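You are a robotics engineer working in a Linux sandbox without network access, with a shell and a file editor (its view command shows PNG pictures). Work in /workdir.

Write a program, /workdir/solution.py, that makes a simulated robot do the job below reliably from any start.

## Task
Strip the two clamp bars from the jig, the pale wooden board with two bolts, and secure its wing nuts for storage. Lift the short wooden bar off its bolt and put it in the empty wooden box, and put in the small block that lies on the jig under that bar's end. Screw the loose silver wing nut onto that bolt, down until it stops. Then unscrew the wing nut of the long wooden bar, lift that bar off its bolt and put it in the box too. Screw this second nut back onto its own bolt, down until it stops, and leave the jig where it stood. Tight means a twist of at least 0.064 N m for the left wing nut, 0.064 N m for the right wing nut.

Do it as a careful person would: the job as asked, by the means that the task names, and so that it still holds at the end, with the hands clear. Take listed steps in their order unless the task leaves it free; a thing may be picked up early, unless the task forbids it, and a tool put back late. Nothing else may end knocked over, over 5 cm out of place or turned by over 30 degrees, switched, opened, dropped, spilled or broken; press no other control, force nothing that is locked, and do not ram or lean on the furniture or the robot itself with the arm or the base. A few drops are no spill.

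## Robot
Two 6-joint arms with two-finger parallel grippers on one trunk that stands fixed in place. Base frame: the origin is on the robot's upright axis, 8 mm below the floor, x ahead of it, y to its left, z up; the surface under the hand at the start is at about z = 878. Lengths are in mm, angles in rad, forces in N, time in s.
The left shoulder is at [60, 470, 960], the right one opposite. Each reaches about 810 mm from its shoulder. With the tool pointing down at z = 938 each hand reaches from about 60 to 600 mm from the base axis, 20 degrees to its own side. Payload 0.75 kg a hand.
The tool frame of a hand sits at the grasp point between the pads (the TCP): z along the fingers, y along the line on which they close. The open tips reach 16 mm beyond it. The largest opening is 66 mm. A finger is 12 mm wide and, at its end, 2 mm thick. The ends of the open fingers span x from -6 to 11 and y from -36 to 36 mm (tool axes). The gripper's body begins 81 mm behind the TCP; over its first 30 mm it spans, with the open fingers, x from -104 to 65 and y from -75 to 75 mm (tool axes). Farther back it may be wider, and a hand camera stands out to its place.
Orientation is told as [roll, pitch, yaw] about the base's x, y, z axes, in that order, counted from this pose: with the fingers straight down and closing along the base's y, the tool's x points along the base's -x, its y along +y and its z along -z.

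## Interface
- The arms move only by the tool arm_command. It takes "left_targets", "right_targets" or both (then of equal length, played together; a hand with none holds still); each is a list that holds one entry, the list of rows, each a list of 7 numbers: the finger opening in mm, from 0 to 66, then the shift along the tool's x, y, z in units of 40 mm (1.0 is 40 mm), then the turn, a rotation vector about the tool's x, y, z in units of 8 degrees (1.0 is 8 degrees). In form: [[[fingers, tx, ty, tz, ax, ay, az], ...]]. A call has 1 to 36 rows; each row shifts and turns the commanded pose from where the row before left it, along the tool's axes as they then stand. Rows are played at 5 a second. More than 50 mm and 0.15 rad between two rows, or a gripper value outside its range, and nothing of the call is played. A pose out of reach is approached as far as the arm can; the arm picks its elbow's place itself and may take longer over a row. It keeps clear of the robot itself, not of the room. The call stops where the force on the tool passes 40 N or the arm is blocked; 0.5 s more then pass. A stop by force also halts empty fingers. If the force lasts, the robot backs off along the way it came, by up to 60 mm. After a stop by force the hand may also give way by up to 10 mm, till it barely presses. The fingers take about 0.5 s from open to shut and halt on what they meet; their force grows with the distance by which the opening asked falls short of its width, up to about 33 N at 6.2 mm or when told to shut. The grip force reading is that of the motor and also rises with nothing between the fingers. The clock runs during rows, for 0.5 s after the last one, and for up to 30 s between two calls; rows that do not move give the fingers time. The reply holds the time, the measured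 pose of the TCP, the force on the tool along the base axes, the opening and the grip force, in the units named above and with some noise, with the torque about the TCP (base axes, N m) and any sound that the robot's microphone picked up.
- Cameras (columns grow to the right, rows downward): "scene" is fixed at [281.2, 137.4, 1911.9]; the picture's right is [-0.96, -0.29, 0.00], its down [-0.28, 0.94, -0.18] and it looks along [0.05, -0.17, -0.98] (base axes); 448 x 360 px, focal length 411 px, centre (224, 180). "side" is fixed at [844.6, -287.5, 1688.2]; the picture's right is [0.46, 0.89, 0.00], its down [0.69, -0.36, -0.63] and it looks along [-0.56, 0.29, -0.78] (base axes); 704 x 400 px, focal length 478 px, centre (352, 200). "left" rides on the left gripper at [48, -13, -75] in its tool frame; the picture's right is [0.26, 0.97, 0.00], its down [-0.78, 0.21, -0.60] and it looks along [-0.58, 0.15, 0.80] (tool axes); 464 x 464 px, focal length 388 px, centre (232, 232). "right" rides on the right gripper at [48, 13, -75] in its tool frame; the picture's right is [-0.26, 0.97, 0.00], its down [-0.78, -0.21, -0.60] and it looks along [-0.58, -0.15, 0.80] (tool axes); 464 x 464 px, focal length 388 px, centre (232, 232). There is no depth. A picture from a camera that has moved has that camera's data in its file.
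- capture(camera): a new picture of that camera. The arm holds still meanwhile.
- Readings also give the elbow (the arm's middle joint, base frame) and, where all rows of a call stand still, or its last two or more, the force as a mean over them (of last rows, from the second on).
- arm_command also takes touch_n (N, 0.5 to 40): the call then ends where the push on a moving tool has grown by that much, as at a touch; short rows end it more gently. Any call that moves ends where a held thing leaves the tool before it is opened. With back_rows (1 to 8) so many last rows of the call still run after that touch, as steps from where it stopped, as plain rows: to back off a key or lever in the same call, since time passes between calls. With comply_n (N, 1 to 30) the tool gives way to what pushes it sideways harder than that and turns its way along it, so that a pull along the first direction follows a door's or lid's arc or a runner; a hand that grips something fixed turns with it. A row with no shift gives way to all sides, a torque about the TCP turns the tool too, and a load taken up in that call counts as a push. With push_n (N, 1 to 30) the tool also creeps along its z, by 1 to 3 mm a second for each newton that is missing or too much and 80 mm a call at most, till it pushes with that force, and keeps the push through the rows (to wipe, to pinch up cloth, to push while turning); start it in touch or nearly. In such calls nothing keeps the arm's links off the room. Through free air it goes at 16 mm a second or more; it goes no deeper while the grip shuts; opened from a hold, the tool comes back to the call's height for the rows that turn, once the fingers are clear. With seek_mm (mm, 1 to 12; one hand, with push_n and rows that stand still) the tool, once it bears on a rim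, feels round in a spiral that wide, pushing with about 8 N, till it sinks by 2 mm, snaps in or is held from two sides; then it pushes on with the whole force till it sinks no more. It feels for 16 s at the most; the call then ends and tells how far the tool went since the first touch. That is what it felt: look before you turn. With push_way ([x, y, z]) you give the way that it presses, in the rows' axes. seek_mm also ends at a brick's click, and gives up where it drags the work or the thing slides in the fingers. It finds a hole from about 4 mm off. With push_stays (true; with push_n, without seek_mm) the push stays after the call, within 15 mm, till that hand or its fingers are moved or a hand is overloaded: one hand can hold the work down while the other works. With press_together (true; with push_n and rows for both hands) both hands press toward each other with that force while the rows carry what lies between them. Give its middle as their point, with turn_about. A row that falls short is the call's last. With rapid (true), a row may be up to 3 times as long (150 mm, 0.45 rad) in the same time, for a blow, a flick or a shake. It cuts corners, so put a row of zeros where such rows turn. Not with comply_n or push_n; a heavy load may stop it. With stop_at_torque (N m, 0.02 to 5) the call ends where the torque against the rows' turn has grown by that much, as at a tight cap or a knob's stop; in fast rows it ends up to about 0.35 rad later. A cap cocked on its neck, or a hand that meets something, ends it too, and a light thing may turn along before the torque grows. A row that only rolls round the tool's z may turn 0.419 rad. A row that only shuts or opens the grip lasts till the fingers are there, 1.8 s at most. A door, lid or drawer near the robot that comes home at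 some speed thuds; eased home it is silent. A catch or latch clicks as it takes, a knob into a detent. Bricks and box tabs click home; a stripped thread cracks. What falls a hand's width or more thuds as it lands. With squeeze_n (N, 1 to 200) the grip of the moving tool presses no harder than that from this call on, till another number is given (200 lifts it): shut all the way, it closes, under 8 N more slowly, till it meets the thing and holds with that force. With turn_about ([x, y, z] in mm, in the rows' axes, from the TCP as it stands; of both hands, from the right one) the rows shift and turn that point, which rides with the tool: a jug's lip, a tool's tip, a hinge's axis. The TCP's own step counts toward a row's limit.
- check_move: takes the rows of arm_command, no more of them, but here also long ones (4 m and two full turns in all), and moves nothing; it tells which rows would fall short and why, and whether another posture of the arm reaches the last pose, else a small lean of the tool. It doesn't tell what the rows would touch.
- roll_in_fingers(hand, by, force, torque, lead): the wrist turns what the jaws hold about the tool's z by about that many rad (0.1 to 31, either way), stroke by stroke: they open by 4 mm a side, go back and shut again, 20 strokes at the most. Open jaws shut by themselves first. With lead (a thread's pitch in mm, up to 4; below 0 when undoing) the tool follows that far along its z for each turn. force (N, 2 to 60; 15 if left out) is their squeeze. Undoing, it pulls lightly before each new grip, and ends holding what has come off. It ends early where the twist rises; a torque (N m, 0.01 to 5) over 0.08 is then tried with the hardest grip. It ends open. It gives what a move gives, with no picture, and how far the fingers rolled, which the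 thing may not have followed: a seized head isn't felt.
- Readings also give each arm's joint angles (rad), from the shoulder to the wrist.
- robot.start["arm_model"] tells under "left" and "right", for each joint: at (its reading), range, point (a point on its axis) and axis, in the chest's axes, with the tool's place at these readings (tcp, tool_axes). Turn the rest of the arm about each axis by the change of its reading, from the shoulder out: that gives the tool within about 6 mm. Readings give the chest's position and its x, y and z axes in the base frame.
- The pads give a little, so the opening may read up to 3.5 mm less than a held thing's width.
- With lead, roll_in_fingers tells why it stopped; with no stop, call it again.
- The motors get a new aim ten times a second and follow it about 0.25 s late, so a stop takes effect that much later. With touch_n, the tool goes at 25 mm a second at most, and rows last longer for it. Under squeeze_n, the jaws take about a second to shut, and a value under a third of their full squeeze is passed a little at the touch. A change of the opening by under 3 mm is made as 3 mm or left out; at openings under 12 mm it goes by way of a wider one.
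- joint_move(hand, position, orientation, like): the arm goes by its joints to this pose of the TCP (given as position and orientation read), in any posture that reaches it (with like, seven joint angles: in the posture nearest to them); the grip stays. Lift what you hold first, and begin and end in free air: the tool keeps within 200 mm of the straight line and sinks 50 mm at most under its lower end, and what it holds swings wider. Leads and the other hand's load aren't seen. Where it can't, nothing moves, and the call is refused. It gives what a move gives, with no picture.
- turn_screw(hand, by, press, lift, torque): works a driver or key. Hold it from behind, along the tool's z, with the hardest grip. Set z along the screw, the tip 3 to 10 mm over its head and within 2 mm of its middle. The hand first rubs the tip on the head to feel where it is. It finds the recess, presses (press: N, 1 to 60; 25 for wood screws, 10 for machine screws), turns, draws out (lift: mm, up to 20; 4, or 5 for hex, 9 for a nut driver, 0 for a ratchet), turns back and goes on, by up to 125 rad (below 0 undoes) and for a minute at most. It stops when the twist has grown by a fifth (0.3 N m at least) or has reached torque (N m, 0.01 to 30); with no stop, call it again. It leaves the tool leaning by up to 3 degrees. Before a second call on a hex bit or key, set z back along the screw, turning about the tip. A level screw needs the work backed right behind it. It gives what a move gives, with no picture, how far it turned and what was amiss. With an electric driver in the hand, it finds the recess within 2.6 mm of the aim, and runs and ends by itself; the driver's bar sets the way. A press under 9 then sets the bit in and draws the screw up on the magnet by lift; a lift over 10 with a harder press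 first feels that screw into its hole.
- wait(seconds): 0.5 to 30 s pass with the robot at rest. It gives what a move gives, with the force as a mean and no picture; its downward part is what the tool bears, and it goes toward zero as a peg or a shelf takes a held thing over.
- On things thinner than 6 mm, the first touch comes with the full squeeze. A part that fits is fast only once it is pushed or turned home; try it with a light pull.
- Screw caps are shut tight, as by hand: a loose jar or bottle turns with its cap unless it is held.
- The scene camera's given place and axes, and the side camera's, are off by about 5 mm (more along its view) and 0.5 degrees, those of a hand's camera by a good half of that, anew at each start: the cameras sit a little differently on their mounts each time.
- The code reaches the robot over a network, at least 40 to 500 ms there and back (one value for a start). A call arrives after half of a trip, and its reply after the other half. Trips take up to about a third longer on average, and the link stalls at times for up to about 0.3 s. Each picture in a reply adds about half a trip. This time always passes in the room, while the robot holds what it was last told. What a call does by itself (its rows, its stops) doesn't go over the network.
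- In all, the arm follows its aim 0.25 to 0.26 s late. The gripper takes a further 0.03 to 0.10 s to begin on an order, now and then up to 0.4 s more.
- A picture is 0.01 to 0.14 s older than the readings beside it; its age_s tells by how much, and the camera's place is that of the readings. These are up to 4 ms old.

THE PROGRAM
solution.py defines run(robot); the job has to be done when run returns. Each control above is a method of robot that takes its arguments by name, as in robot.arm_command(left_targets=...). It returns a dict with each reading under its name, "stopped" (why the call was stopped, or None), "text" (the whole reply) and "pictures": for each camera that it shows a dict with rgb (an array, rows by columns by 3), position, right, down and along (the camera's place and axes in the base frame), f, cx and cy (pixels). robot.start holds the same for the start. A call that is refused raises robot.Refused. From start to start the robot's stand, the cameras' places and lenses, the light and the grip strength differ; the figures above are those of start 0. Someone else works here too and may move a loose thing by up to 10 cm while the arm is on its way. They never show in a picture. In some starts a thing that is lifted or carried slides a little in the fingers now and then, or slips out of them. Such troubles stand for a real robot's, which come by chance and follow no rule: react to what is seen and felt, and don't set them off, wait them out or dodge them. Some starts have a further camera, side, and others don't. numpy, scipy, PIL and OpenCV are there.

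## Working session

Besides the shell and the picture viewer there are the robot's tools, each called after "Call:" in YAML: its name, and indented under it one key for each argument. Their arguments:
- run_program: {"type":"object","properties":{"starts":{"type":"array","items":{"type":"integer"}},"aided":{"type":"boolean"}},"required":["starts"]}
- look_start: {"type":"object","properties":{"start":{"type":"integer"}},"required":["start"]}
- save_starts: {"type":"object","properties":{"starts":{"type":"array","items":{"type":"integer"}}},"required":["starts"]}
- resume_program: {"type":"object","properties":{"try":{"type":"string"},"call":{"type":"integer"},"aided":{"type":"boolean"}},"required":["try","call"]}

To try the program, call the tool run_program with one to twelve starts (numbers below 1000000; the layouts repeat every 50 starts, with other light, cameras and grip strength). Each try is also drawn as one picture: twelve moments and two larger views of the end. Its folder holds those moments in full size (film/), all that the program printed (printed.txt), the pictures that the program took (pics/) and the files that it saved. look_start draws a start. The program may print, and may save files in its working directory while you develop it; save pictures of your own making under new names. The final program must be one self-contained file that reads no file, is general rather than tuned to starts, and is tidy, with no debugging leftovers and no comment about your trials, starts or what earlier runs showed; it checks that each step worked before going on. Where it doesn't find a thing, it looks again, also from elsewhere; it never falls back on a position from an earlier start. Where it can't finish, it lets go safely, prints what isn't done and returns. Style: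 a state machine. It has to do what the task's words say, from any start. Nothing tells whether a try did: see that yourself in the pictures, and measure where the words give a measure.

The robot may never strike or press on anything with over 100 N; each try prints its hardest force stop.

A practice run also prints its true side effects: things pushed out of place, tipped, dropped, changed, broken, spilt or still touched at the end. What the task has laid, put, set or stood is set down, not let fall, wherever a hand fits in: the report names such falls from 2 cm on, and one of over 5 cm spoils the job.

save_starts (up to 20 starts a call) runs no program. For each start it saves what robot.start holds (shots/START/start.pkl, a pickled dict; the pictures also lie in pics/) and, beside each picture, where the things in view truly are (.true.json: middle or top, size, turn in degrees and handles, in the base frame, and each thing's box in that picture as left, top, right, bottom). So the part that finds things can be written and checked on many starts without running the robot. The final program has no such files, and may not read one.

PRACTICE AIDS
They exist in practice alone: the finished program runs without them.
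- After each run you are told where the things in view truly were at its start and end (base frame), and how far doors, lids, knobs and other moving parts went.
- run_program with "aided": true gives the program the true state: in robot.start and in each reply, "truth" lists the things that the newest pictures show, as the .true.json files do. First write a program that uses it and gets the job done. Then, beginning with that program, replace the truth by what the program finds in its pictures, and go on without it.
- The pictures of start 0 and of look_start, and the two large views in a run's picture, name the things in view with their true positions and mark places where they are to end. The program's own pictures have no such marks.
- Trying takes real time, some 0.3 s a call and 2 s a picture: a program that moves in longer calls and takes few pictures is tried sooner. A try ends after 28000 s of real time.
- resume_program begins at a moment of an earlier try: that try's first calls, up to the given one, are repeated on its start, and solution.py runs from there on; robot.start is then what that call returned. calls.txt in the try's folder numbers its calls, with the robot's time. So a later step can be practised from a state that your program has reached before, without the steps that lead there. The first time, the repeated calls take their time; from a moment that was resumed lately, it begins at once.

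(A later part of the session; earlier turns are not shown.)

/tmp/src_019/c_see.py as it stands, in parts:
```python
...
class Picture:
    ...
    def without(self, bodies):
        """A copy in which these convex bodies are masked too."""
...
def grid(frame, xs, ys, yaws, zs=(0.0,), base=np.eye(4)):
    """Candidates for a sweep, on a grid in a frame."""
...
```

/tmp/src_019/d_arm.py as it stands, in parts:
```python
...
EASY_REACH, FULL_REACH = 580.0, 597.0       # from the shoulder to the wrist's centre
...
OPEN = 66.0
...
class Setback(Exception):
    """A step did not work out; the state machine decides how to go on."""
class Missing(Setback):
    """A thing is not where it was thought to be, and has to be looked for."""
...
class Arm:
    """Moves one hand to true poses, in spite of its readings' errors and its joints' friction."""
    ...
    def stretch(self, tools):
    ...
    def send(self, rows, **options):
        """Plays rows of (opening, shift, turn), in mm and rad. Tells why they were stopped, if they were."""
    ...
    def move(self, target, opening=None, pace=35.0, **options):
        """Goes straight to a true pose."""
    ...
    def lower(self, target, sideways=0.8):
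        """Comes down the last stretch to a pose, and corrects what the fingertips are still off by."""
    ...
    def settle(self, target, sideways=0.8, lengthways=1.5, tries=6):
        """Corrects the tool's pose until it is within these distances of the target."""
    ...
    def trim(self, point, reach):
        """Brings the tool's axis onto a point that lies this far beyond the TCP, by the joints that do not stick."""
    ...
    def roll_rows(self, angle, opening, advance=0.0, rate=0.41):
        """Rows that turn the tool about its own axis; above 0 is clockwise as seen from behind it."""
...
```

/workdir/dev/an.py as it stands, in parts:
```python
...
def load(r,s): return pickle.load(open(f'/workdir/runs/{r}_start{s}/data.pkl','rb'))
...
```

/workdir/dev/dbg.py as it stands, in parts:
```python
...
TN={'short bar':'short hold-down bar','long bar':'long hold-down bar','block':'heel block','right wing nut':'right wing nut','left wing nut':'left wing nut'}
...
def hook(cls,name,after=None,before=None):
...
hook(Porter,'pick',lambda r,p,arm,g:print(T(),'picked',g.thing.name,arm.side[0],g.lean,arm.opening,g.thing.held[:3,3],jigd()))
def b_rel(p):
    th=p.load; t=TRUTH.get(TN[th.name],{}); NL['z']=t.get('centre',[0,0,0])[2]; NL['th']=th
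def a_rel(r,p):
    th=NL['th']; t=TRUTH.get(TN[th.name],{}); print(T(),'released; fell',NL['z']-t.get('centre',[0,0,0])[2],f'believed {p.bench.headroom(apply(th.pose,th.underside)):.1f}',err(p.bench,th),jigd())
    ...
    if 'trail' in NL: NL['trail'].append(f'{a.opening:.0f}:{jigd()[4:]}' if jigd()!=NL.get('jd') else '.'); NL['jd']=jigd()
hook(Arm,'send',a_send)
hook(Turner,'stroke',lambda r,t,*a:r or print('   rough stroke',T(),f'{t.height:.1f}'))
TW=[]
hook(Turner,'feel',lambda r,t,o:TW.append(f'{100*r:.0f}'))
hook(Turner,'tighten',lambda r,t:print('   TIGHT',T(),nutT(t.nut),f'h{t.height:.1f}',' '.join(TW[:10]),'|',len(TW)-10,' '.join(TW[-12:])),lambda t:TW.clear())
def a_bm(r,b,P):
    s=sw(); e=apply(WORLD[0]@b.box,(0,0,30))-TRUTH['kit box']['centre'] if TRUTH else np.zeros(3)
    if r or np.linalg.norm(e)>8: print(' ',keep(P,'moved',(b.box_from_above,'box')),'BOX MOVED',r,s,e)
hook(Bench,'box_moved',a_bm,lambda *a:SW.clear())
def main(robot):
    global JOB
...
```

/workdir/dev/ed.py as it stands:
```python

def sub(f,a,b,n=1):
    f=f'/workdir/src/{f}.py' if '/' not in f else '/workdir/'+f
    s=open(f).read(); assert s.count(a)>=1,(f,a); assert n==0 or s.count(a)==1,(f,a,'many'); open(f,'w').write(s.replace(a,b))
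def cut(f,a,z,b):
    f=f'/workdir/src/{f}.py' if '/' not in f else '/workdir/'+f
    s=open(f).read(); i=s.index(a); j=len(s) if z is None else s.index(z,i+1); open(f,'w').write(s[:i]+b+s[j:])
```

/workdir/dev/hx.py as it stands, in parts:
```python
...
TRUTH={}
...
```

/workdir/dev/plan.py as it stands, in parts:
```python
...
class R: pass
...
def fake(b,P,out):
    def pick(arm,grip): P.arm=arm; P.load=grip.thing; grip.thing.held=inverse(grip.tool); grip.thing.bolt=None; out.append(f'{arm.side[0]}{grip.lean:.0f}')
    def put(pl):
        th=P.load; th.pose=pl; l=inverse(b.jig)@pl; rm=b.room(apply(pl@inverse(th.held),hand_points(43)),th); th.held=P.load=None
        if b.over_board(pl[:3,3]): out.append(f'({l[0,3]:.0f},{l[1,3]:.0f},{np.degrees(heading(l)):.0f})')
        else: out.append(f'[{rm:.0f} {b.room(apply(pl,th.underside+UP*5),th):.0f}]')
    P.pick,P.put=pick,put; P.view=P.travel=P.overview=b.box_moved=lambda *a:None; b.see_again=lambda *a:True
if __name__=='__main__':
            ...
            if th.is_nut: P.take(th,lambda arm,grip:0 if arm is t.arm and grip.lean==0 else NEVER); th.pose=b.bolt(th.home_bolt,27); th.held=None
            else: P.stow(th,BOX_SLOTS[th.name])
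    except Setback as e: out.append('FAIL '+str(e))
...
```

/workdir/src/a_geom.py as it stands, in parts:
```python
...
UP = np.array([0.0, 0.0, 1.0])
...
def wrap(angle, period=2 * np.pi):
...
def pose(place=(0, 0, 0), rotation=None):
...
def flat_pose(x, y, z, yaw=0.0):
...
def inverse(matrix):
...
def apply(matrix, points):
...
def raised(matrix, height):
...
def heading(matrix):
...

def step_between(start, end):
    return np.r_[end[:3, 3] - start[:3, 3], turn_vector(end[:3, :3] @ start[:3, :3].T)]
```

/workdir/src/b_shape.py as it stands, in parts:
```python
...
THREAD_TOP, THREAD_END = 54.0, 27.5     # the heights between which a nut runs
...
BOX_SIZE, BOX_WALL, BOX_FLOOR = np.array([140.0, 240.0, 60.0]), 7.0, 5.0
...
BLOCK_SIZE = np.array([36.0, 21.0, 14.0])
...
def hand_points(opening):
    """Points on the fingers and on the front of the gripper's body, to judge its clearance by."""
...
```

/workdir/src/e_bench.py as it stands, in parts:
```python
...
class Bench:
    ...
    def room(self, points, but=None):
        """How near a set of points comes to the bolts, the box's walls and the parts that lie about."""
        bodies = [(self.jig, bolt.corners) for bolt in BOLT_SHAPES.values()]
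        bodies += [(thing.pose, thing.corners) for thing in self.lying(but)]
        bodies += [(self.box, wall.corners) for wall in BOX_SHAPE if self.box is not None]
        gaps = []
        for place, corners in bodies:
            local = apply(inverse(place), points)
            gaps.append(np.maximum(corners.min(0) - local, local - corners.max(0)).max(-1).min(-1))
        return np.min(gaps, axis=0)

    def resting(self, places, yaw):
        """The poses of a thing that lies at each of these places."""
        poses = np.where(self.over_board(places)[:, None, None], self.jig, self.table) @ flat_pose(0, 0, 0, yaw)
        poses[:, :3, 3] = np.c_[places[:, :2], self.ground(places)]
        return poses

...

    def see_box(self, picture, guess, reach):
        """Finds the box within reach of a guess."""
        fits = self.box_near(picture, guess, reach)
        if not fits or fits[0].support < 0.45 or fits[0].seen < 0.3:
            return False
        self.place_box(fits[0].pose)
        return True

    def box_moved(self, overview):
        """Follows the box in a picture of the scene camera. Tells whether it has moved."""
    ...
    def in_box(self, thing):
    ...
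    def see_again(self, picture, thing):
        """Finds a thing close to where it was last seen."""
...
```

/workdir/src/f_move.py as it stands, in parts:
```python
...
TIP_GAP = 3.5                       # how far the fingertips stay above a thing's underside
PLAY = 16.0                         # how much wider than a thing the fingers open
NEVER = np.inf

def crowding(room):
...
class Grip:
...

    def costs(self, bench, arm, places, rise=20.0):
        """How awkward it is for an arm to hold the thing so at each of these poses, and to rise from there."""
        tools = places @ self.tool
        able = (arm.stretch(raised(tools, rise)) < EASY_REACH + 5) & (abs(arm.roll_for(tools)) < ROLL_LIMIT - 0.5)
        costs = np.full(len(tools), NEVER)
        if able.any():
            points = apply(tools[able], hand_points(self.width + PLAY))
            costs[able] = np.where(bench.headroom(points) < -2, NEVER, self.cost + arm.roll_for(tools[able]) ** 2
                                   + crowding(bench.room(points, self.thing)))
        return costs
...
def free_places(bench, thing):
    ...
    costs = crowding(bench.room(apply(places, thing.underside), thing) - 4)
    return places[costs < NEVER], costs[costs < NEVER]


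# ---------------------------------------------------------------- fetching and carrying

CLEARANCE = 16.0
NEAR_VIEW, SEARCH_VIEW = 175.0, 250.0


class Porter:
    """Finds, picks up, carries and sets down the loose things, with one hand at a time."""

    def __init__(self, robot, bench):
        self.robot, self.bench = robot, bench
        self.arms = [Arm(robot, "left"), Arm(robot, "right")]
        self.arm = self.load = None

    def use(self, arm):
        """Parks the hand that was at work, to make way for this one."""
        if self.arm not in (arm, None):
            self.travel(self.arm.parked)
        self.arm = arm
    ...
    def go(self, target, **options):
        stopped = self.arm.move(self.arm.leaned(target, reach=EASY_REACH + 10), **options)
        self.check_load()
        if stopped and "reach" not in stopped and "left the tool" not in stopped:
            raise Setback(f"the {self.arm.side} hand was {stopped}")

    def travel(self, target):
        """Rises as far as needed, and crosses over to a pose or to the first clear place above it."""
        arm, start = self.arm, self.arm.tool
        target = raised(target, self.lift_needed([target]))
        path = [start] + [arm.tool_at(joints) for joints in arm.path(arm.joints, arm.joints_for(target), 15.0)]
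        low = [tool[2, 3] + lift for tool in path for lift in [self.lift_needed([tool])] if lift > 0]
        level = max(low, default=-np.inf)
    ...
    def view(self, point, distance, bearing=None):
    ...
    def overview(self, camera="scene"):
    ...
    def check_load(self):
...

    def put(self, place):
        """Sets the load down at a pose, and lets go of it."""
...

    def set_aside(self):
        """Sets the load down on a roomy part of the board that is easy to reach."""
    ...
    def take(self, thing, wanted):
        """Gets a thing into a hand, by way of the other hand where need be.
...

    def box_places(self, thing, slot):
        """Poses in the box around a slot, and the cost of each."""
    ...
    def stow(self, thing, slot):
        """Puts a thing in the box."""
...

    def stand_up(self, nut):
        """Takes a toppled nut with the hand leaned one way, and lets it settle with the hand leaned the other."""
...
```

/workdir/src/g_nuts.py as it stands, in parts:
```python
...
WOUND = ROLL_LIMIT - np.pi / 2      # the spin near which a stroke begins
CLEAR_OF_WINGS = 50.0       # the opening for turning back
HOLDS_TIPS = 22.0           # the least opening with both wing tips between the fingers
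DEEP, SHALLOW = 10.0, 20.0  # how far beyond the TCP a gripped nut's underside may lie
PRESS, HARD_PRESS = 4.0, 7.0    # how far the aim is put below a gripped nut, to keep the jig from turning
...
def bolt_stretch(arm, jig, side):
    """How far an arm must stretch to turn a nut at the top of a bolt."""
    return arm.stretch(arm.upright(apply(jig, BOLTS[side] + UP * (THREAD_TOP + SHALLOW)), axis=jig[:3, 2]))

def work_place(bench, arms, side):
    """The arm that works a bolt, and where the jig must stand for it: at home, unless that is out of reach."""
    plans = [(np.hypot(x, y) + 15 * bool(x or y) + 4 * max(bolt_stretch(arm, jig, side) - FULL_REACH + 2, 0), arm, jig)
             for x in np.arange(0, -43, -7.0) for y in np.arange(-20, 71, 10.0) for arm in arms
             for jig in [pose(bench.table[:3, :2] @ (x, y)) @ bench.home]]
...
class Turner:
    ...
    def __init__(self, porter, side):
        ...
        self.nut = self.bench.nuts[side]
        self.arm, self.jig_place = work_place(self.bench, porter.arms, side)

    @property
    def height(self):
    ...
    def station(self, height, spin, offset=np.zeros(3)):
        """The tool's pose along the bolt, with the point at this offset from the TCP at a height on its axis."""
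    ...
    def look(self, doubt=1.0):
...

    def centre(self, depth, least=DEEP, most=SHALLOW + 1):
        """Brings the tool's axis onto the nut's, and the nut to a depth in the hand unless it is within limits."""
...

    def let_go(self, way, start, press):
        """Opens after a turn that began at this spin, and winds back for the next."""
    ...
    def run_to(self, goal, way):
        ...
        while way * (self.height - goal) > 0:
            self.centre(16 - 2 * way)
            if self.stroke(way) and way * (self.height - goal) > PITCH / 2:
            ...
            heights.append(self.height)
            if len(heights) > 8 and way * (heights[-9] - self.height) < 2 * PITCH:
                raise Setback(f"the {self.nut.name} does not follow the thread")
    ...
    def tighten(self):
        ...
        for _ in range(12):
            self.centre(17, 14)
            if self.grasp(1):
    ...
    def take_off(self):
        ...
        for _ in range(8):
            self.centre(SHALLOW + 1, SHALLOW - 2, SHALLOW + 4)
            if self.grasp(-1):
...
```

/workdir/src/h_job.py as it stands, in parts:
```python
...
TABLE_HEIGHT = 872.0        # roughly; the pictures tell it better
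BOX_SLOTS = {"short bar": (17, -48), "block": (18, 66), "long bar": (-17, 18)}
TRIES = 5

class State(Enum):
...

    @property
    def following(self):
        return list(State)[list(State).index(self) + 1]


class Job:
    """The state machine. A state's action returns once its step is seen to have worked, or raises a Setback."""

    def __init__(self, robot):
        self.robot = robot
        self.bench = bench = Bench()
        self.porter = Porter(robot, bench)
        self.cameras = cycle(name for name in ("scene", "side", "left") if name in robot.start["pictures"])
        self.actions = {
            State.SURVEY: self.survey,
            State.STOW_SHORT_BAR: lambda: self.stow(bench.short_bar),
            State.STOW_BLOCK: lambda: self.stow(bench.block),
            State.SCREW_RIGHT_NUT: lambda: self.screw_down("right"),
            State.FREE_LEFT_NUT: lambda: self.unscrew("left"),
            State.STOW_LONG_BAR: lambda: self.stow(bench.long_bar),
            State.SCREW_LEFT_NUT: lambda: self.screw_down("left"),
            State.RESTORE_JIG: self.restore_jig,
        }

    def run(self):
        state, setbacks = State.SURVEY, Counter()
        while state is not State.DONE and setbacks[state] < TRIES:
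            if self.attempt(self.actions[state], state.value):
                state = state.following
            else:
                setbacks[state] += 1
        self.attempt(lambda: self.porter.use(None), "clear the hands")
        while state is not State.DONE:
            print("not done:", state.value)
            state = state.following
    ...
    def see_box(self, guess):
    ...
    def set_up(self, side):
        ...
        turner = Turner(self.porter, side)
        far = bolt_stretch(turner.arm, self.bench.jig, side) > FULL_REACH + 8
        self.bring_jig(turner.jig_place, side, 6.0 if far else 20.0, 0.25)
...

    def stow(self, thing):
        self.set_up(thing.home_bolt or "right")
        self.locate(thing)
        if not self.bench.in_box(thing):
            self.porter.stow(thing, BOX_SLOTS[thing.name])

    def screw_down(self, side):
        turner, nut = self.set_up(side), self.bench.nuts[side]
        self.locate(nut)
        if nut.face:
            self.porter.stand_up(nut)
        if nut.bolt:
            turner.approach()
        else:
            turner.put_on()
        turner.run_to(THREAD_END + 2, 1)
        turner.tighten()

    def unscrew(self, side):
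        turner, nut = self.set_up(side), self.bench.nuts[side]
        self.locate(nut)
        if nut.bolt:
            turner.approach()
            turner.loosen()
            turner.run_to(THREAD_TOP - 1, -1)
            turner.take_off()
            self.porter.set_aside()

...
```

```bash
cd /workdir/dev; python - <<'EOF'
from ed import *
# room via a shared helper
sub('a_geom','''def step_between(''','''def gap(points, place, corners):
    """How near a set of points comes to the upright block round some corners that are given in a frame."""
    local = apply(inverse(place), points)
    return np.maximum(corners.min(0) - local, local - corners.max(0)).max(-1).min(-1)


def step_between(''')
cut('e_bench','        gaps = []\n','\n    def resting','''        return np.min([gap(points, *body) for body in bodies], axis=0)
''')
sub('e_bench','''    def see_box(self, picture, guess, reach):
        """Finds the box within reach of a guess."""''','''    def see_box(self, picture, guess, reach):
        """Finds the box within reach of a guess. The less the reach, the less of the box need be in view."""''')
sub('e_bench','fits[0].support < 0.45 or fits[0].seen < 0.3:\n            return False\n        self.place_box','fits[0].support < 0.45 or fits[0].seen < min(reach / 100, 0.3):\n            return False\n        self.place_box')
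sub('f_move','''PLAY = 16.0                         # how much wider than a thing the fingers open
''','''PLAY, LEAST_PLAY = 16.0, 8.0        # how much wider than a thing the fingers open, to take it and to let it go
LANE = flat_pose(-8, 18, BOX_FLOOR, np.radians(75))     # the part of the box that is kept free for the long bar
''')
sub('f_move','def costs(self, bench, arm, places, rise=20.0):','def costs(self, bench, arm, places, rise=20.0, play=PLAY):')
sub('f_move','hand_points(self.width + PLAY))\n','hand_points(self.width + play))\n')
sub('f_move','''    return places[costs < NEVER], costs[costs < NEVER]
''','''    return places[costs < NEVER], costs[costs < NEVER]


def box_places(bench, thing):
    """Poses for a thing in the box, on its floor or else on what lies there, and how cramped each is."""
    lane, layers = bench.box @ LANE, (0.0, BLOCK_SIZE[2])
    if thing is bench.long_bar:
        steps = np.arange(-8, 8.1, 4.0)
        places = grid(lane, steps, steps, np.radians([-8, 0, 8, 172, 180, 188]), layers)
    else:
        step, twist = (14.0, 45) if thing is bench.block else (5.0, 15)
        places = grid(raised(bench.box, BOX_FLOOR), np.arange(-35, 35.1, step), np.arange(-70, 70.1, 14.0),
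                      np.radians(np.arange(0, 360, twist)))
    places = np.concatenate(places)
    points = apply(places, thing.underside + UP * 6)
    room = bench.room(points, thing)
    if thing is not bench.long_bar:
        room = np.minimum(room, gap(points, lane, bench.long_bar.corners))
    costs = crowding(np.minimum(room, 12)) + 50 * (places[:, 2, 3] - lane[2, 3] > 7) * 12
    return places[costs < NEVER], costs[costs < NEVER]
'''.replace('50 * (places[:, 2, 3] - lane[2, 3] > 7) * 12','600 * (places[:, 2, 3] > lane[2, 3] + 7)'))
cut('f_move','    def box_places(self','    def stand_up(','''    def stow(self, thing):
        """Puts a thing in the box."""
        bench = self.bench

        def best_place(arm, grip, places, cramped):
            costs = grip.costs(bench, arm, places, 60.0, LEAST_PLAY) + cramped
            return (costs.min(), places[np.argmin(costs)]) if len(places) else (NEVER, None)

        choice = box_places(bench, thing)
        grip = self.take(thing, lambda arm, grip: best_place(arm, grip, *choice)[0] / 2)
        slot = inverse(bench.box) @ best_place(self.arm, grip, *choice)[1]
        for _ in range(2):
            self.travel(raised(bench.box @ slot @ grip.tool, 2 * BOX_SIZE[2]))
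            if not bench.box_moved(self.overview()):
                break
        if self.arm.stretch(bench.box @ slot @ grip.tool) > FULL_REACH:
            raise Setback("the box has been moved out of this hand's reach")
        bench.see_box(self.arm.look().without([apply(thing.pose, thing.corners)]), bench.box, 15)
        self.put(bench.box @ slot, LEAST_PLAY)
        place, picture = thing.pose, self.view(thing.middle, SEARCH_VIEW, heading(bench.box) + np.pi / 2)
        bench.see_box(picture, bench.box, 20)
        thing.pose = place
        bench.see_again(picture, thing)
        if not bench.in_box(thing):
            raise Missing(thing, f"the {thing.name} does not lie in the box")

''')
sub('f_move','def put(self, place):','def put(self, place, play=PLAY):')
cut('f_move','''        self.check_load()
        self.release()''','    def set_aside(','''        self.check_load()
        if (arm.tool - target)[2, 3] > 17:
            raise Setback(f"something is in the way of the {thing.name}")
        self.release(play)

    def release(self, play):
        self.arm.grip(min(self.arm.opening + play, OPEN))
        self.load.held = self.load = None

''')
sub('h_job','''BOX_SLOTS = {"short bar": (17, -48), "block": (18, 66), "long bar": (-17, 18)}
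TRIES = 5''','TRIES = 8')
sub('h_job','self.porter.stow(thing, BOX_SLOTS[thing.name])','self.porter.stow(thing)')

# nuts: a shallower band, guarded
sub('g_nuts',"DEEP, SHALLOW = 10.0, 20.0  # how far beyond the TCP a gripped nut's underside may lie",
 "DEEP, SHALLOW = 15.0, 24.0  # how far beyond the TCP a nut's underside should lie; deeper in, the fingers are hollow")
sub('g_nuts','(THREAD_TOP + SHALLOW)','(THREAD_TOP + 20)')
sub('g_nuts','15 * bool(x or y) + 4 * max(bolt_stretch(arm, jig, side) - FULL_REACH + 2, 0)','15 * bool(x or y) + 4 * max(bolt_stretch(arm, jig, side) - EASY_REACH - 3, 0)')
sub('g_nuts','for x in np.arange(0, -43, -7.0) for y in np.arange(-20, 71, 10.0)','for x in np.arange(0, -50, -7.0) for y in np.arange(-20, 91, 10.0)')
sub('h_job','> FULL_REACH + 8','> EASY_REACH + 10')
sub('g_nuts','''work_place(self.bench, porter.arms, side)
''','''work_place(self.bench, porter.arms, side)
        self.sink = 1.5         # how far below its aim the hand tends to come to rest
''')
cut('g_nuts','    def centre(self','    def let_go(','''    @property
    def base(self):
        """Where the nut's underside lies in the tool's frame."""
        return apply(inverse(self.arm.tool), self.nut.pose[:3, 3])

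    def centre(self, depth, least=DEEP, most=SHALLOW):
        """Brings the tool's axis onto the nut's, and the nut to a depth in the hand unless it is within limits."""
        arm, base = self.arm, self.base
        slant = np.linalg.norm((arm.tool - self.station(self.height + base[2], arm.spin))[:3, 2])
        if not least < base[2] < most or np.hypot(*base[:2]) > 6 or slant > 0.03:
            above = self.station(self.height + depth + self.sink + 9, arm.spin)
            arm.move(above, CLEAR_OF_WINGS, pace=15.0)
            arm.settle(above, 2.5, 5.0, 2)
            arm.lower(self.station(self.height + depth + self.sink, arm.spin))
            self.sink = np.clip(self.sink + (depth - self.base[2]) / 2, -2.0, 8.0)
        elif np.hypot(*apply(inverse(arm.tool), self.nut.middle)[:2]) > 2.0:
            arm.trim(self.nut.middle, base[2] - 8)

    def grasp(self, way):
        """Turns the open fingers back to the wings' tips, and shuts them. Tells whether they hold the tips."""
        arm = self.arm
        tips = arm.spin + heading(inverse(arm.tool) @ self.nut.pose) + np.pi / 2
        angle = wrap(tips + way * WOUND, np.pi) - way * WOUND - arm.spin
        if abs(angle) > 0.08:
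            arm.send(arm.roll_rows(angle, CLEAR_OF_WINGS))
        if not DEEP - 2.5 < self.base[2] < SHALLOW + 1 or np.hypot(*self.base[:2]) > 5:
            return False
        arm.grip(0)
        if arm.opening < HOLDS_TIPS:
            arm.grip(CLEAR_OF_WINGS)
            return False
        return True

''')
sub('g_nuts','self.centre(16 - 2 * way)','self.centre(20 - way)')
sub('g_nuts','self.centre(17, 14)','self.centre(19, DEEP, 22)',0)
sub('g_nuts','self.centre(SHALLOW + 1, SHALLOW - 2, SHALLOW + 4)','self.centre(20, 17, 23)')
sub('g_nuts','''            if len(heights) > 8 and''','''            if abs(wrap(heading(self.bench.jig) - heading(self.jig_place))) > 0.35:
                raise Setback("the jig has turned with the nut")
            if len(heights) > 8 and''')
sub('dev/plan.py','P.stow(th,BOX_SLOTS[th.name])','P.stow(th)')
sub('dev/plan.py','def put(pl):','def put(pl,play=16):')
sub('dev/plan.py','hand_points(43)','hand_points(35)')
sub('dev/plan.py','b.see_again=lambda *a:True','b.see_again=b.see_box=lambda *a:True; X=R(); X.without=lambda *a:0; Arm.look=lambda s:X')
sub('dev/dbg.py','def b_rel(p):','def b_rel(p,play):'); sub('dev/dbg.py','def a_rel(r,p):','def a_rel(r,p,play):')
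sub('dev/dbg.py','np.linalg.norm(e)>8','np.linalg.norm(e)>16')
sub('dev/dbg.py',"hook(Arm,'send',a_send)","""hook(Arm,'send',a_send)
TRACE=[]
import sys
def a_trace(r,a,rows,**k):
    f=sys._getframe(2); st=[]
    while f: st.append(f.f_code.co_name); f=f.f_back
    b=JOB.bench; TRACE.append(dict(n=SPY.n,t=SPY.t,st=[x for x in st[::-1] if x not in('g','<lambda>')][-6:],side=a.side,rows=np.array(rows),q=a.joints,tool=a.tool,slack=a.slack.copy(),f=a.force,tw=a.twist,o=a.opening,jig=b.jig,things={t.name:t.pose for t in b.things},truth={k:TRUTH.get(k) for k in list(TN.values())+['small parts jig','kit box']},stretch=a.stretch(a.tool)))
hook(Arm,'send',a_trace)
_dump=dump
def dump(): _dump(); pickle.dump(TRACE,open('trace.pkl','wb'))""")
EOF
time (python plan.py $(seq 0 2 48) > /tmp/p0 & python plan.py $(seq 1 2 49) > /tmp/p1; wait); cat /tmp/p0 /tmp/p1 | sort -n | grep -c FAIL; cat /tmp/p0 /tmp/p1 | sort -n | awk 'NR%5==1 || /FAIL/' | head -24
```

```text
0
0 | l-5 (-67,-140,60) r-5 [9 17] | r-10 [10 17] | r0 (-71,-157,120) l0 | (36,65,60) l0 (-64,-87,-90) r-10 [3 5] | l0
5 | l-5 (-67,-102,-75) r-5 [9 17] | r0 [10 17] | r0 (-71,-117,-120) l0 | (36,65,60) l0 (-64,-87,-90) r-10 [3 5] | l0
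10 | l-5 (-67,-140,60) r-10 [10 17] | l-10 (-71,-156,90) r-10 [2 18] | r-10 (-71,-157,165) l0 | (36,65,60) l5 (-64,-149,-120) r-10 [3 5] | l0
15 | r-35 [3 11] | r0 [10 17] | r0 | (36,65,60) l-15 (-64,-125,30) r-20 [2 4] | l0
20 | l-5 (-67,-140,60) r-25 [6 17] | l-10 (-71,-143,75) r-25 [2 8] | l10 (24,78,-105) l0 | (24,65,75) l5 (-64,-149,-120) r-25 [6 7] | l0
25 | l-5 (-67,-89,-90) r-5 [9 17] | r0 [10 18] | r0 | (36,65,45) l0 (-64,-87,-90) r0 [2 5] | l0
30 | l-5 (-67,-140,60) r-15 [6 17] | l-5 (-71,-156,60) r-10 [2 10] | l0 | (36,65,60) l5 (-64,-149,-120) r-15 [3 7] | l0
35 | l-25 (-67,-89,0) r-5 [9 17] | r15 [6 18] | r0 | (36,65,60) l0 (-64,-75,-90) r-15 [3 5] | l0
40 | l-5 (-67,-140,60) r-5 [9 17] | l-5 (-71,-156,75) r-5 [10 17] | r-5 (-71,-157,75) l0 | (36,65,60) l5 (-64,-149,-120) r-5 [3 5] | l0
45 | l-5 (-67,-89,-90) r-5 [9 17] | r0 [10 17] | r0 (-71,-117,-120) l0 | (36,65,60) l0 (-64,-100,-75) r-5 [3 5] | l0
real	1m42.389s
user	3m17.564s
sys	0m4.331s
```

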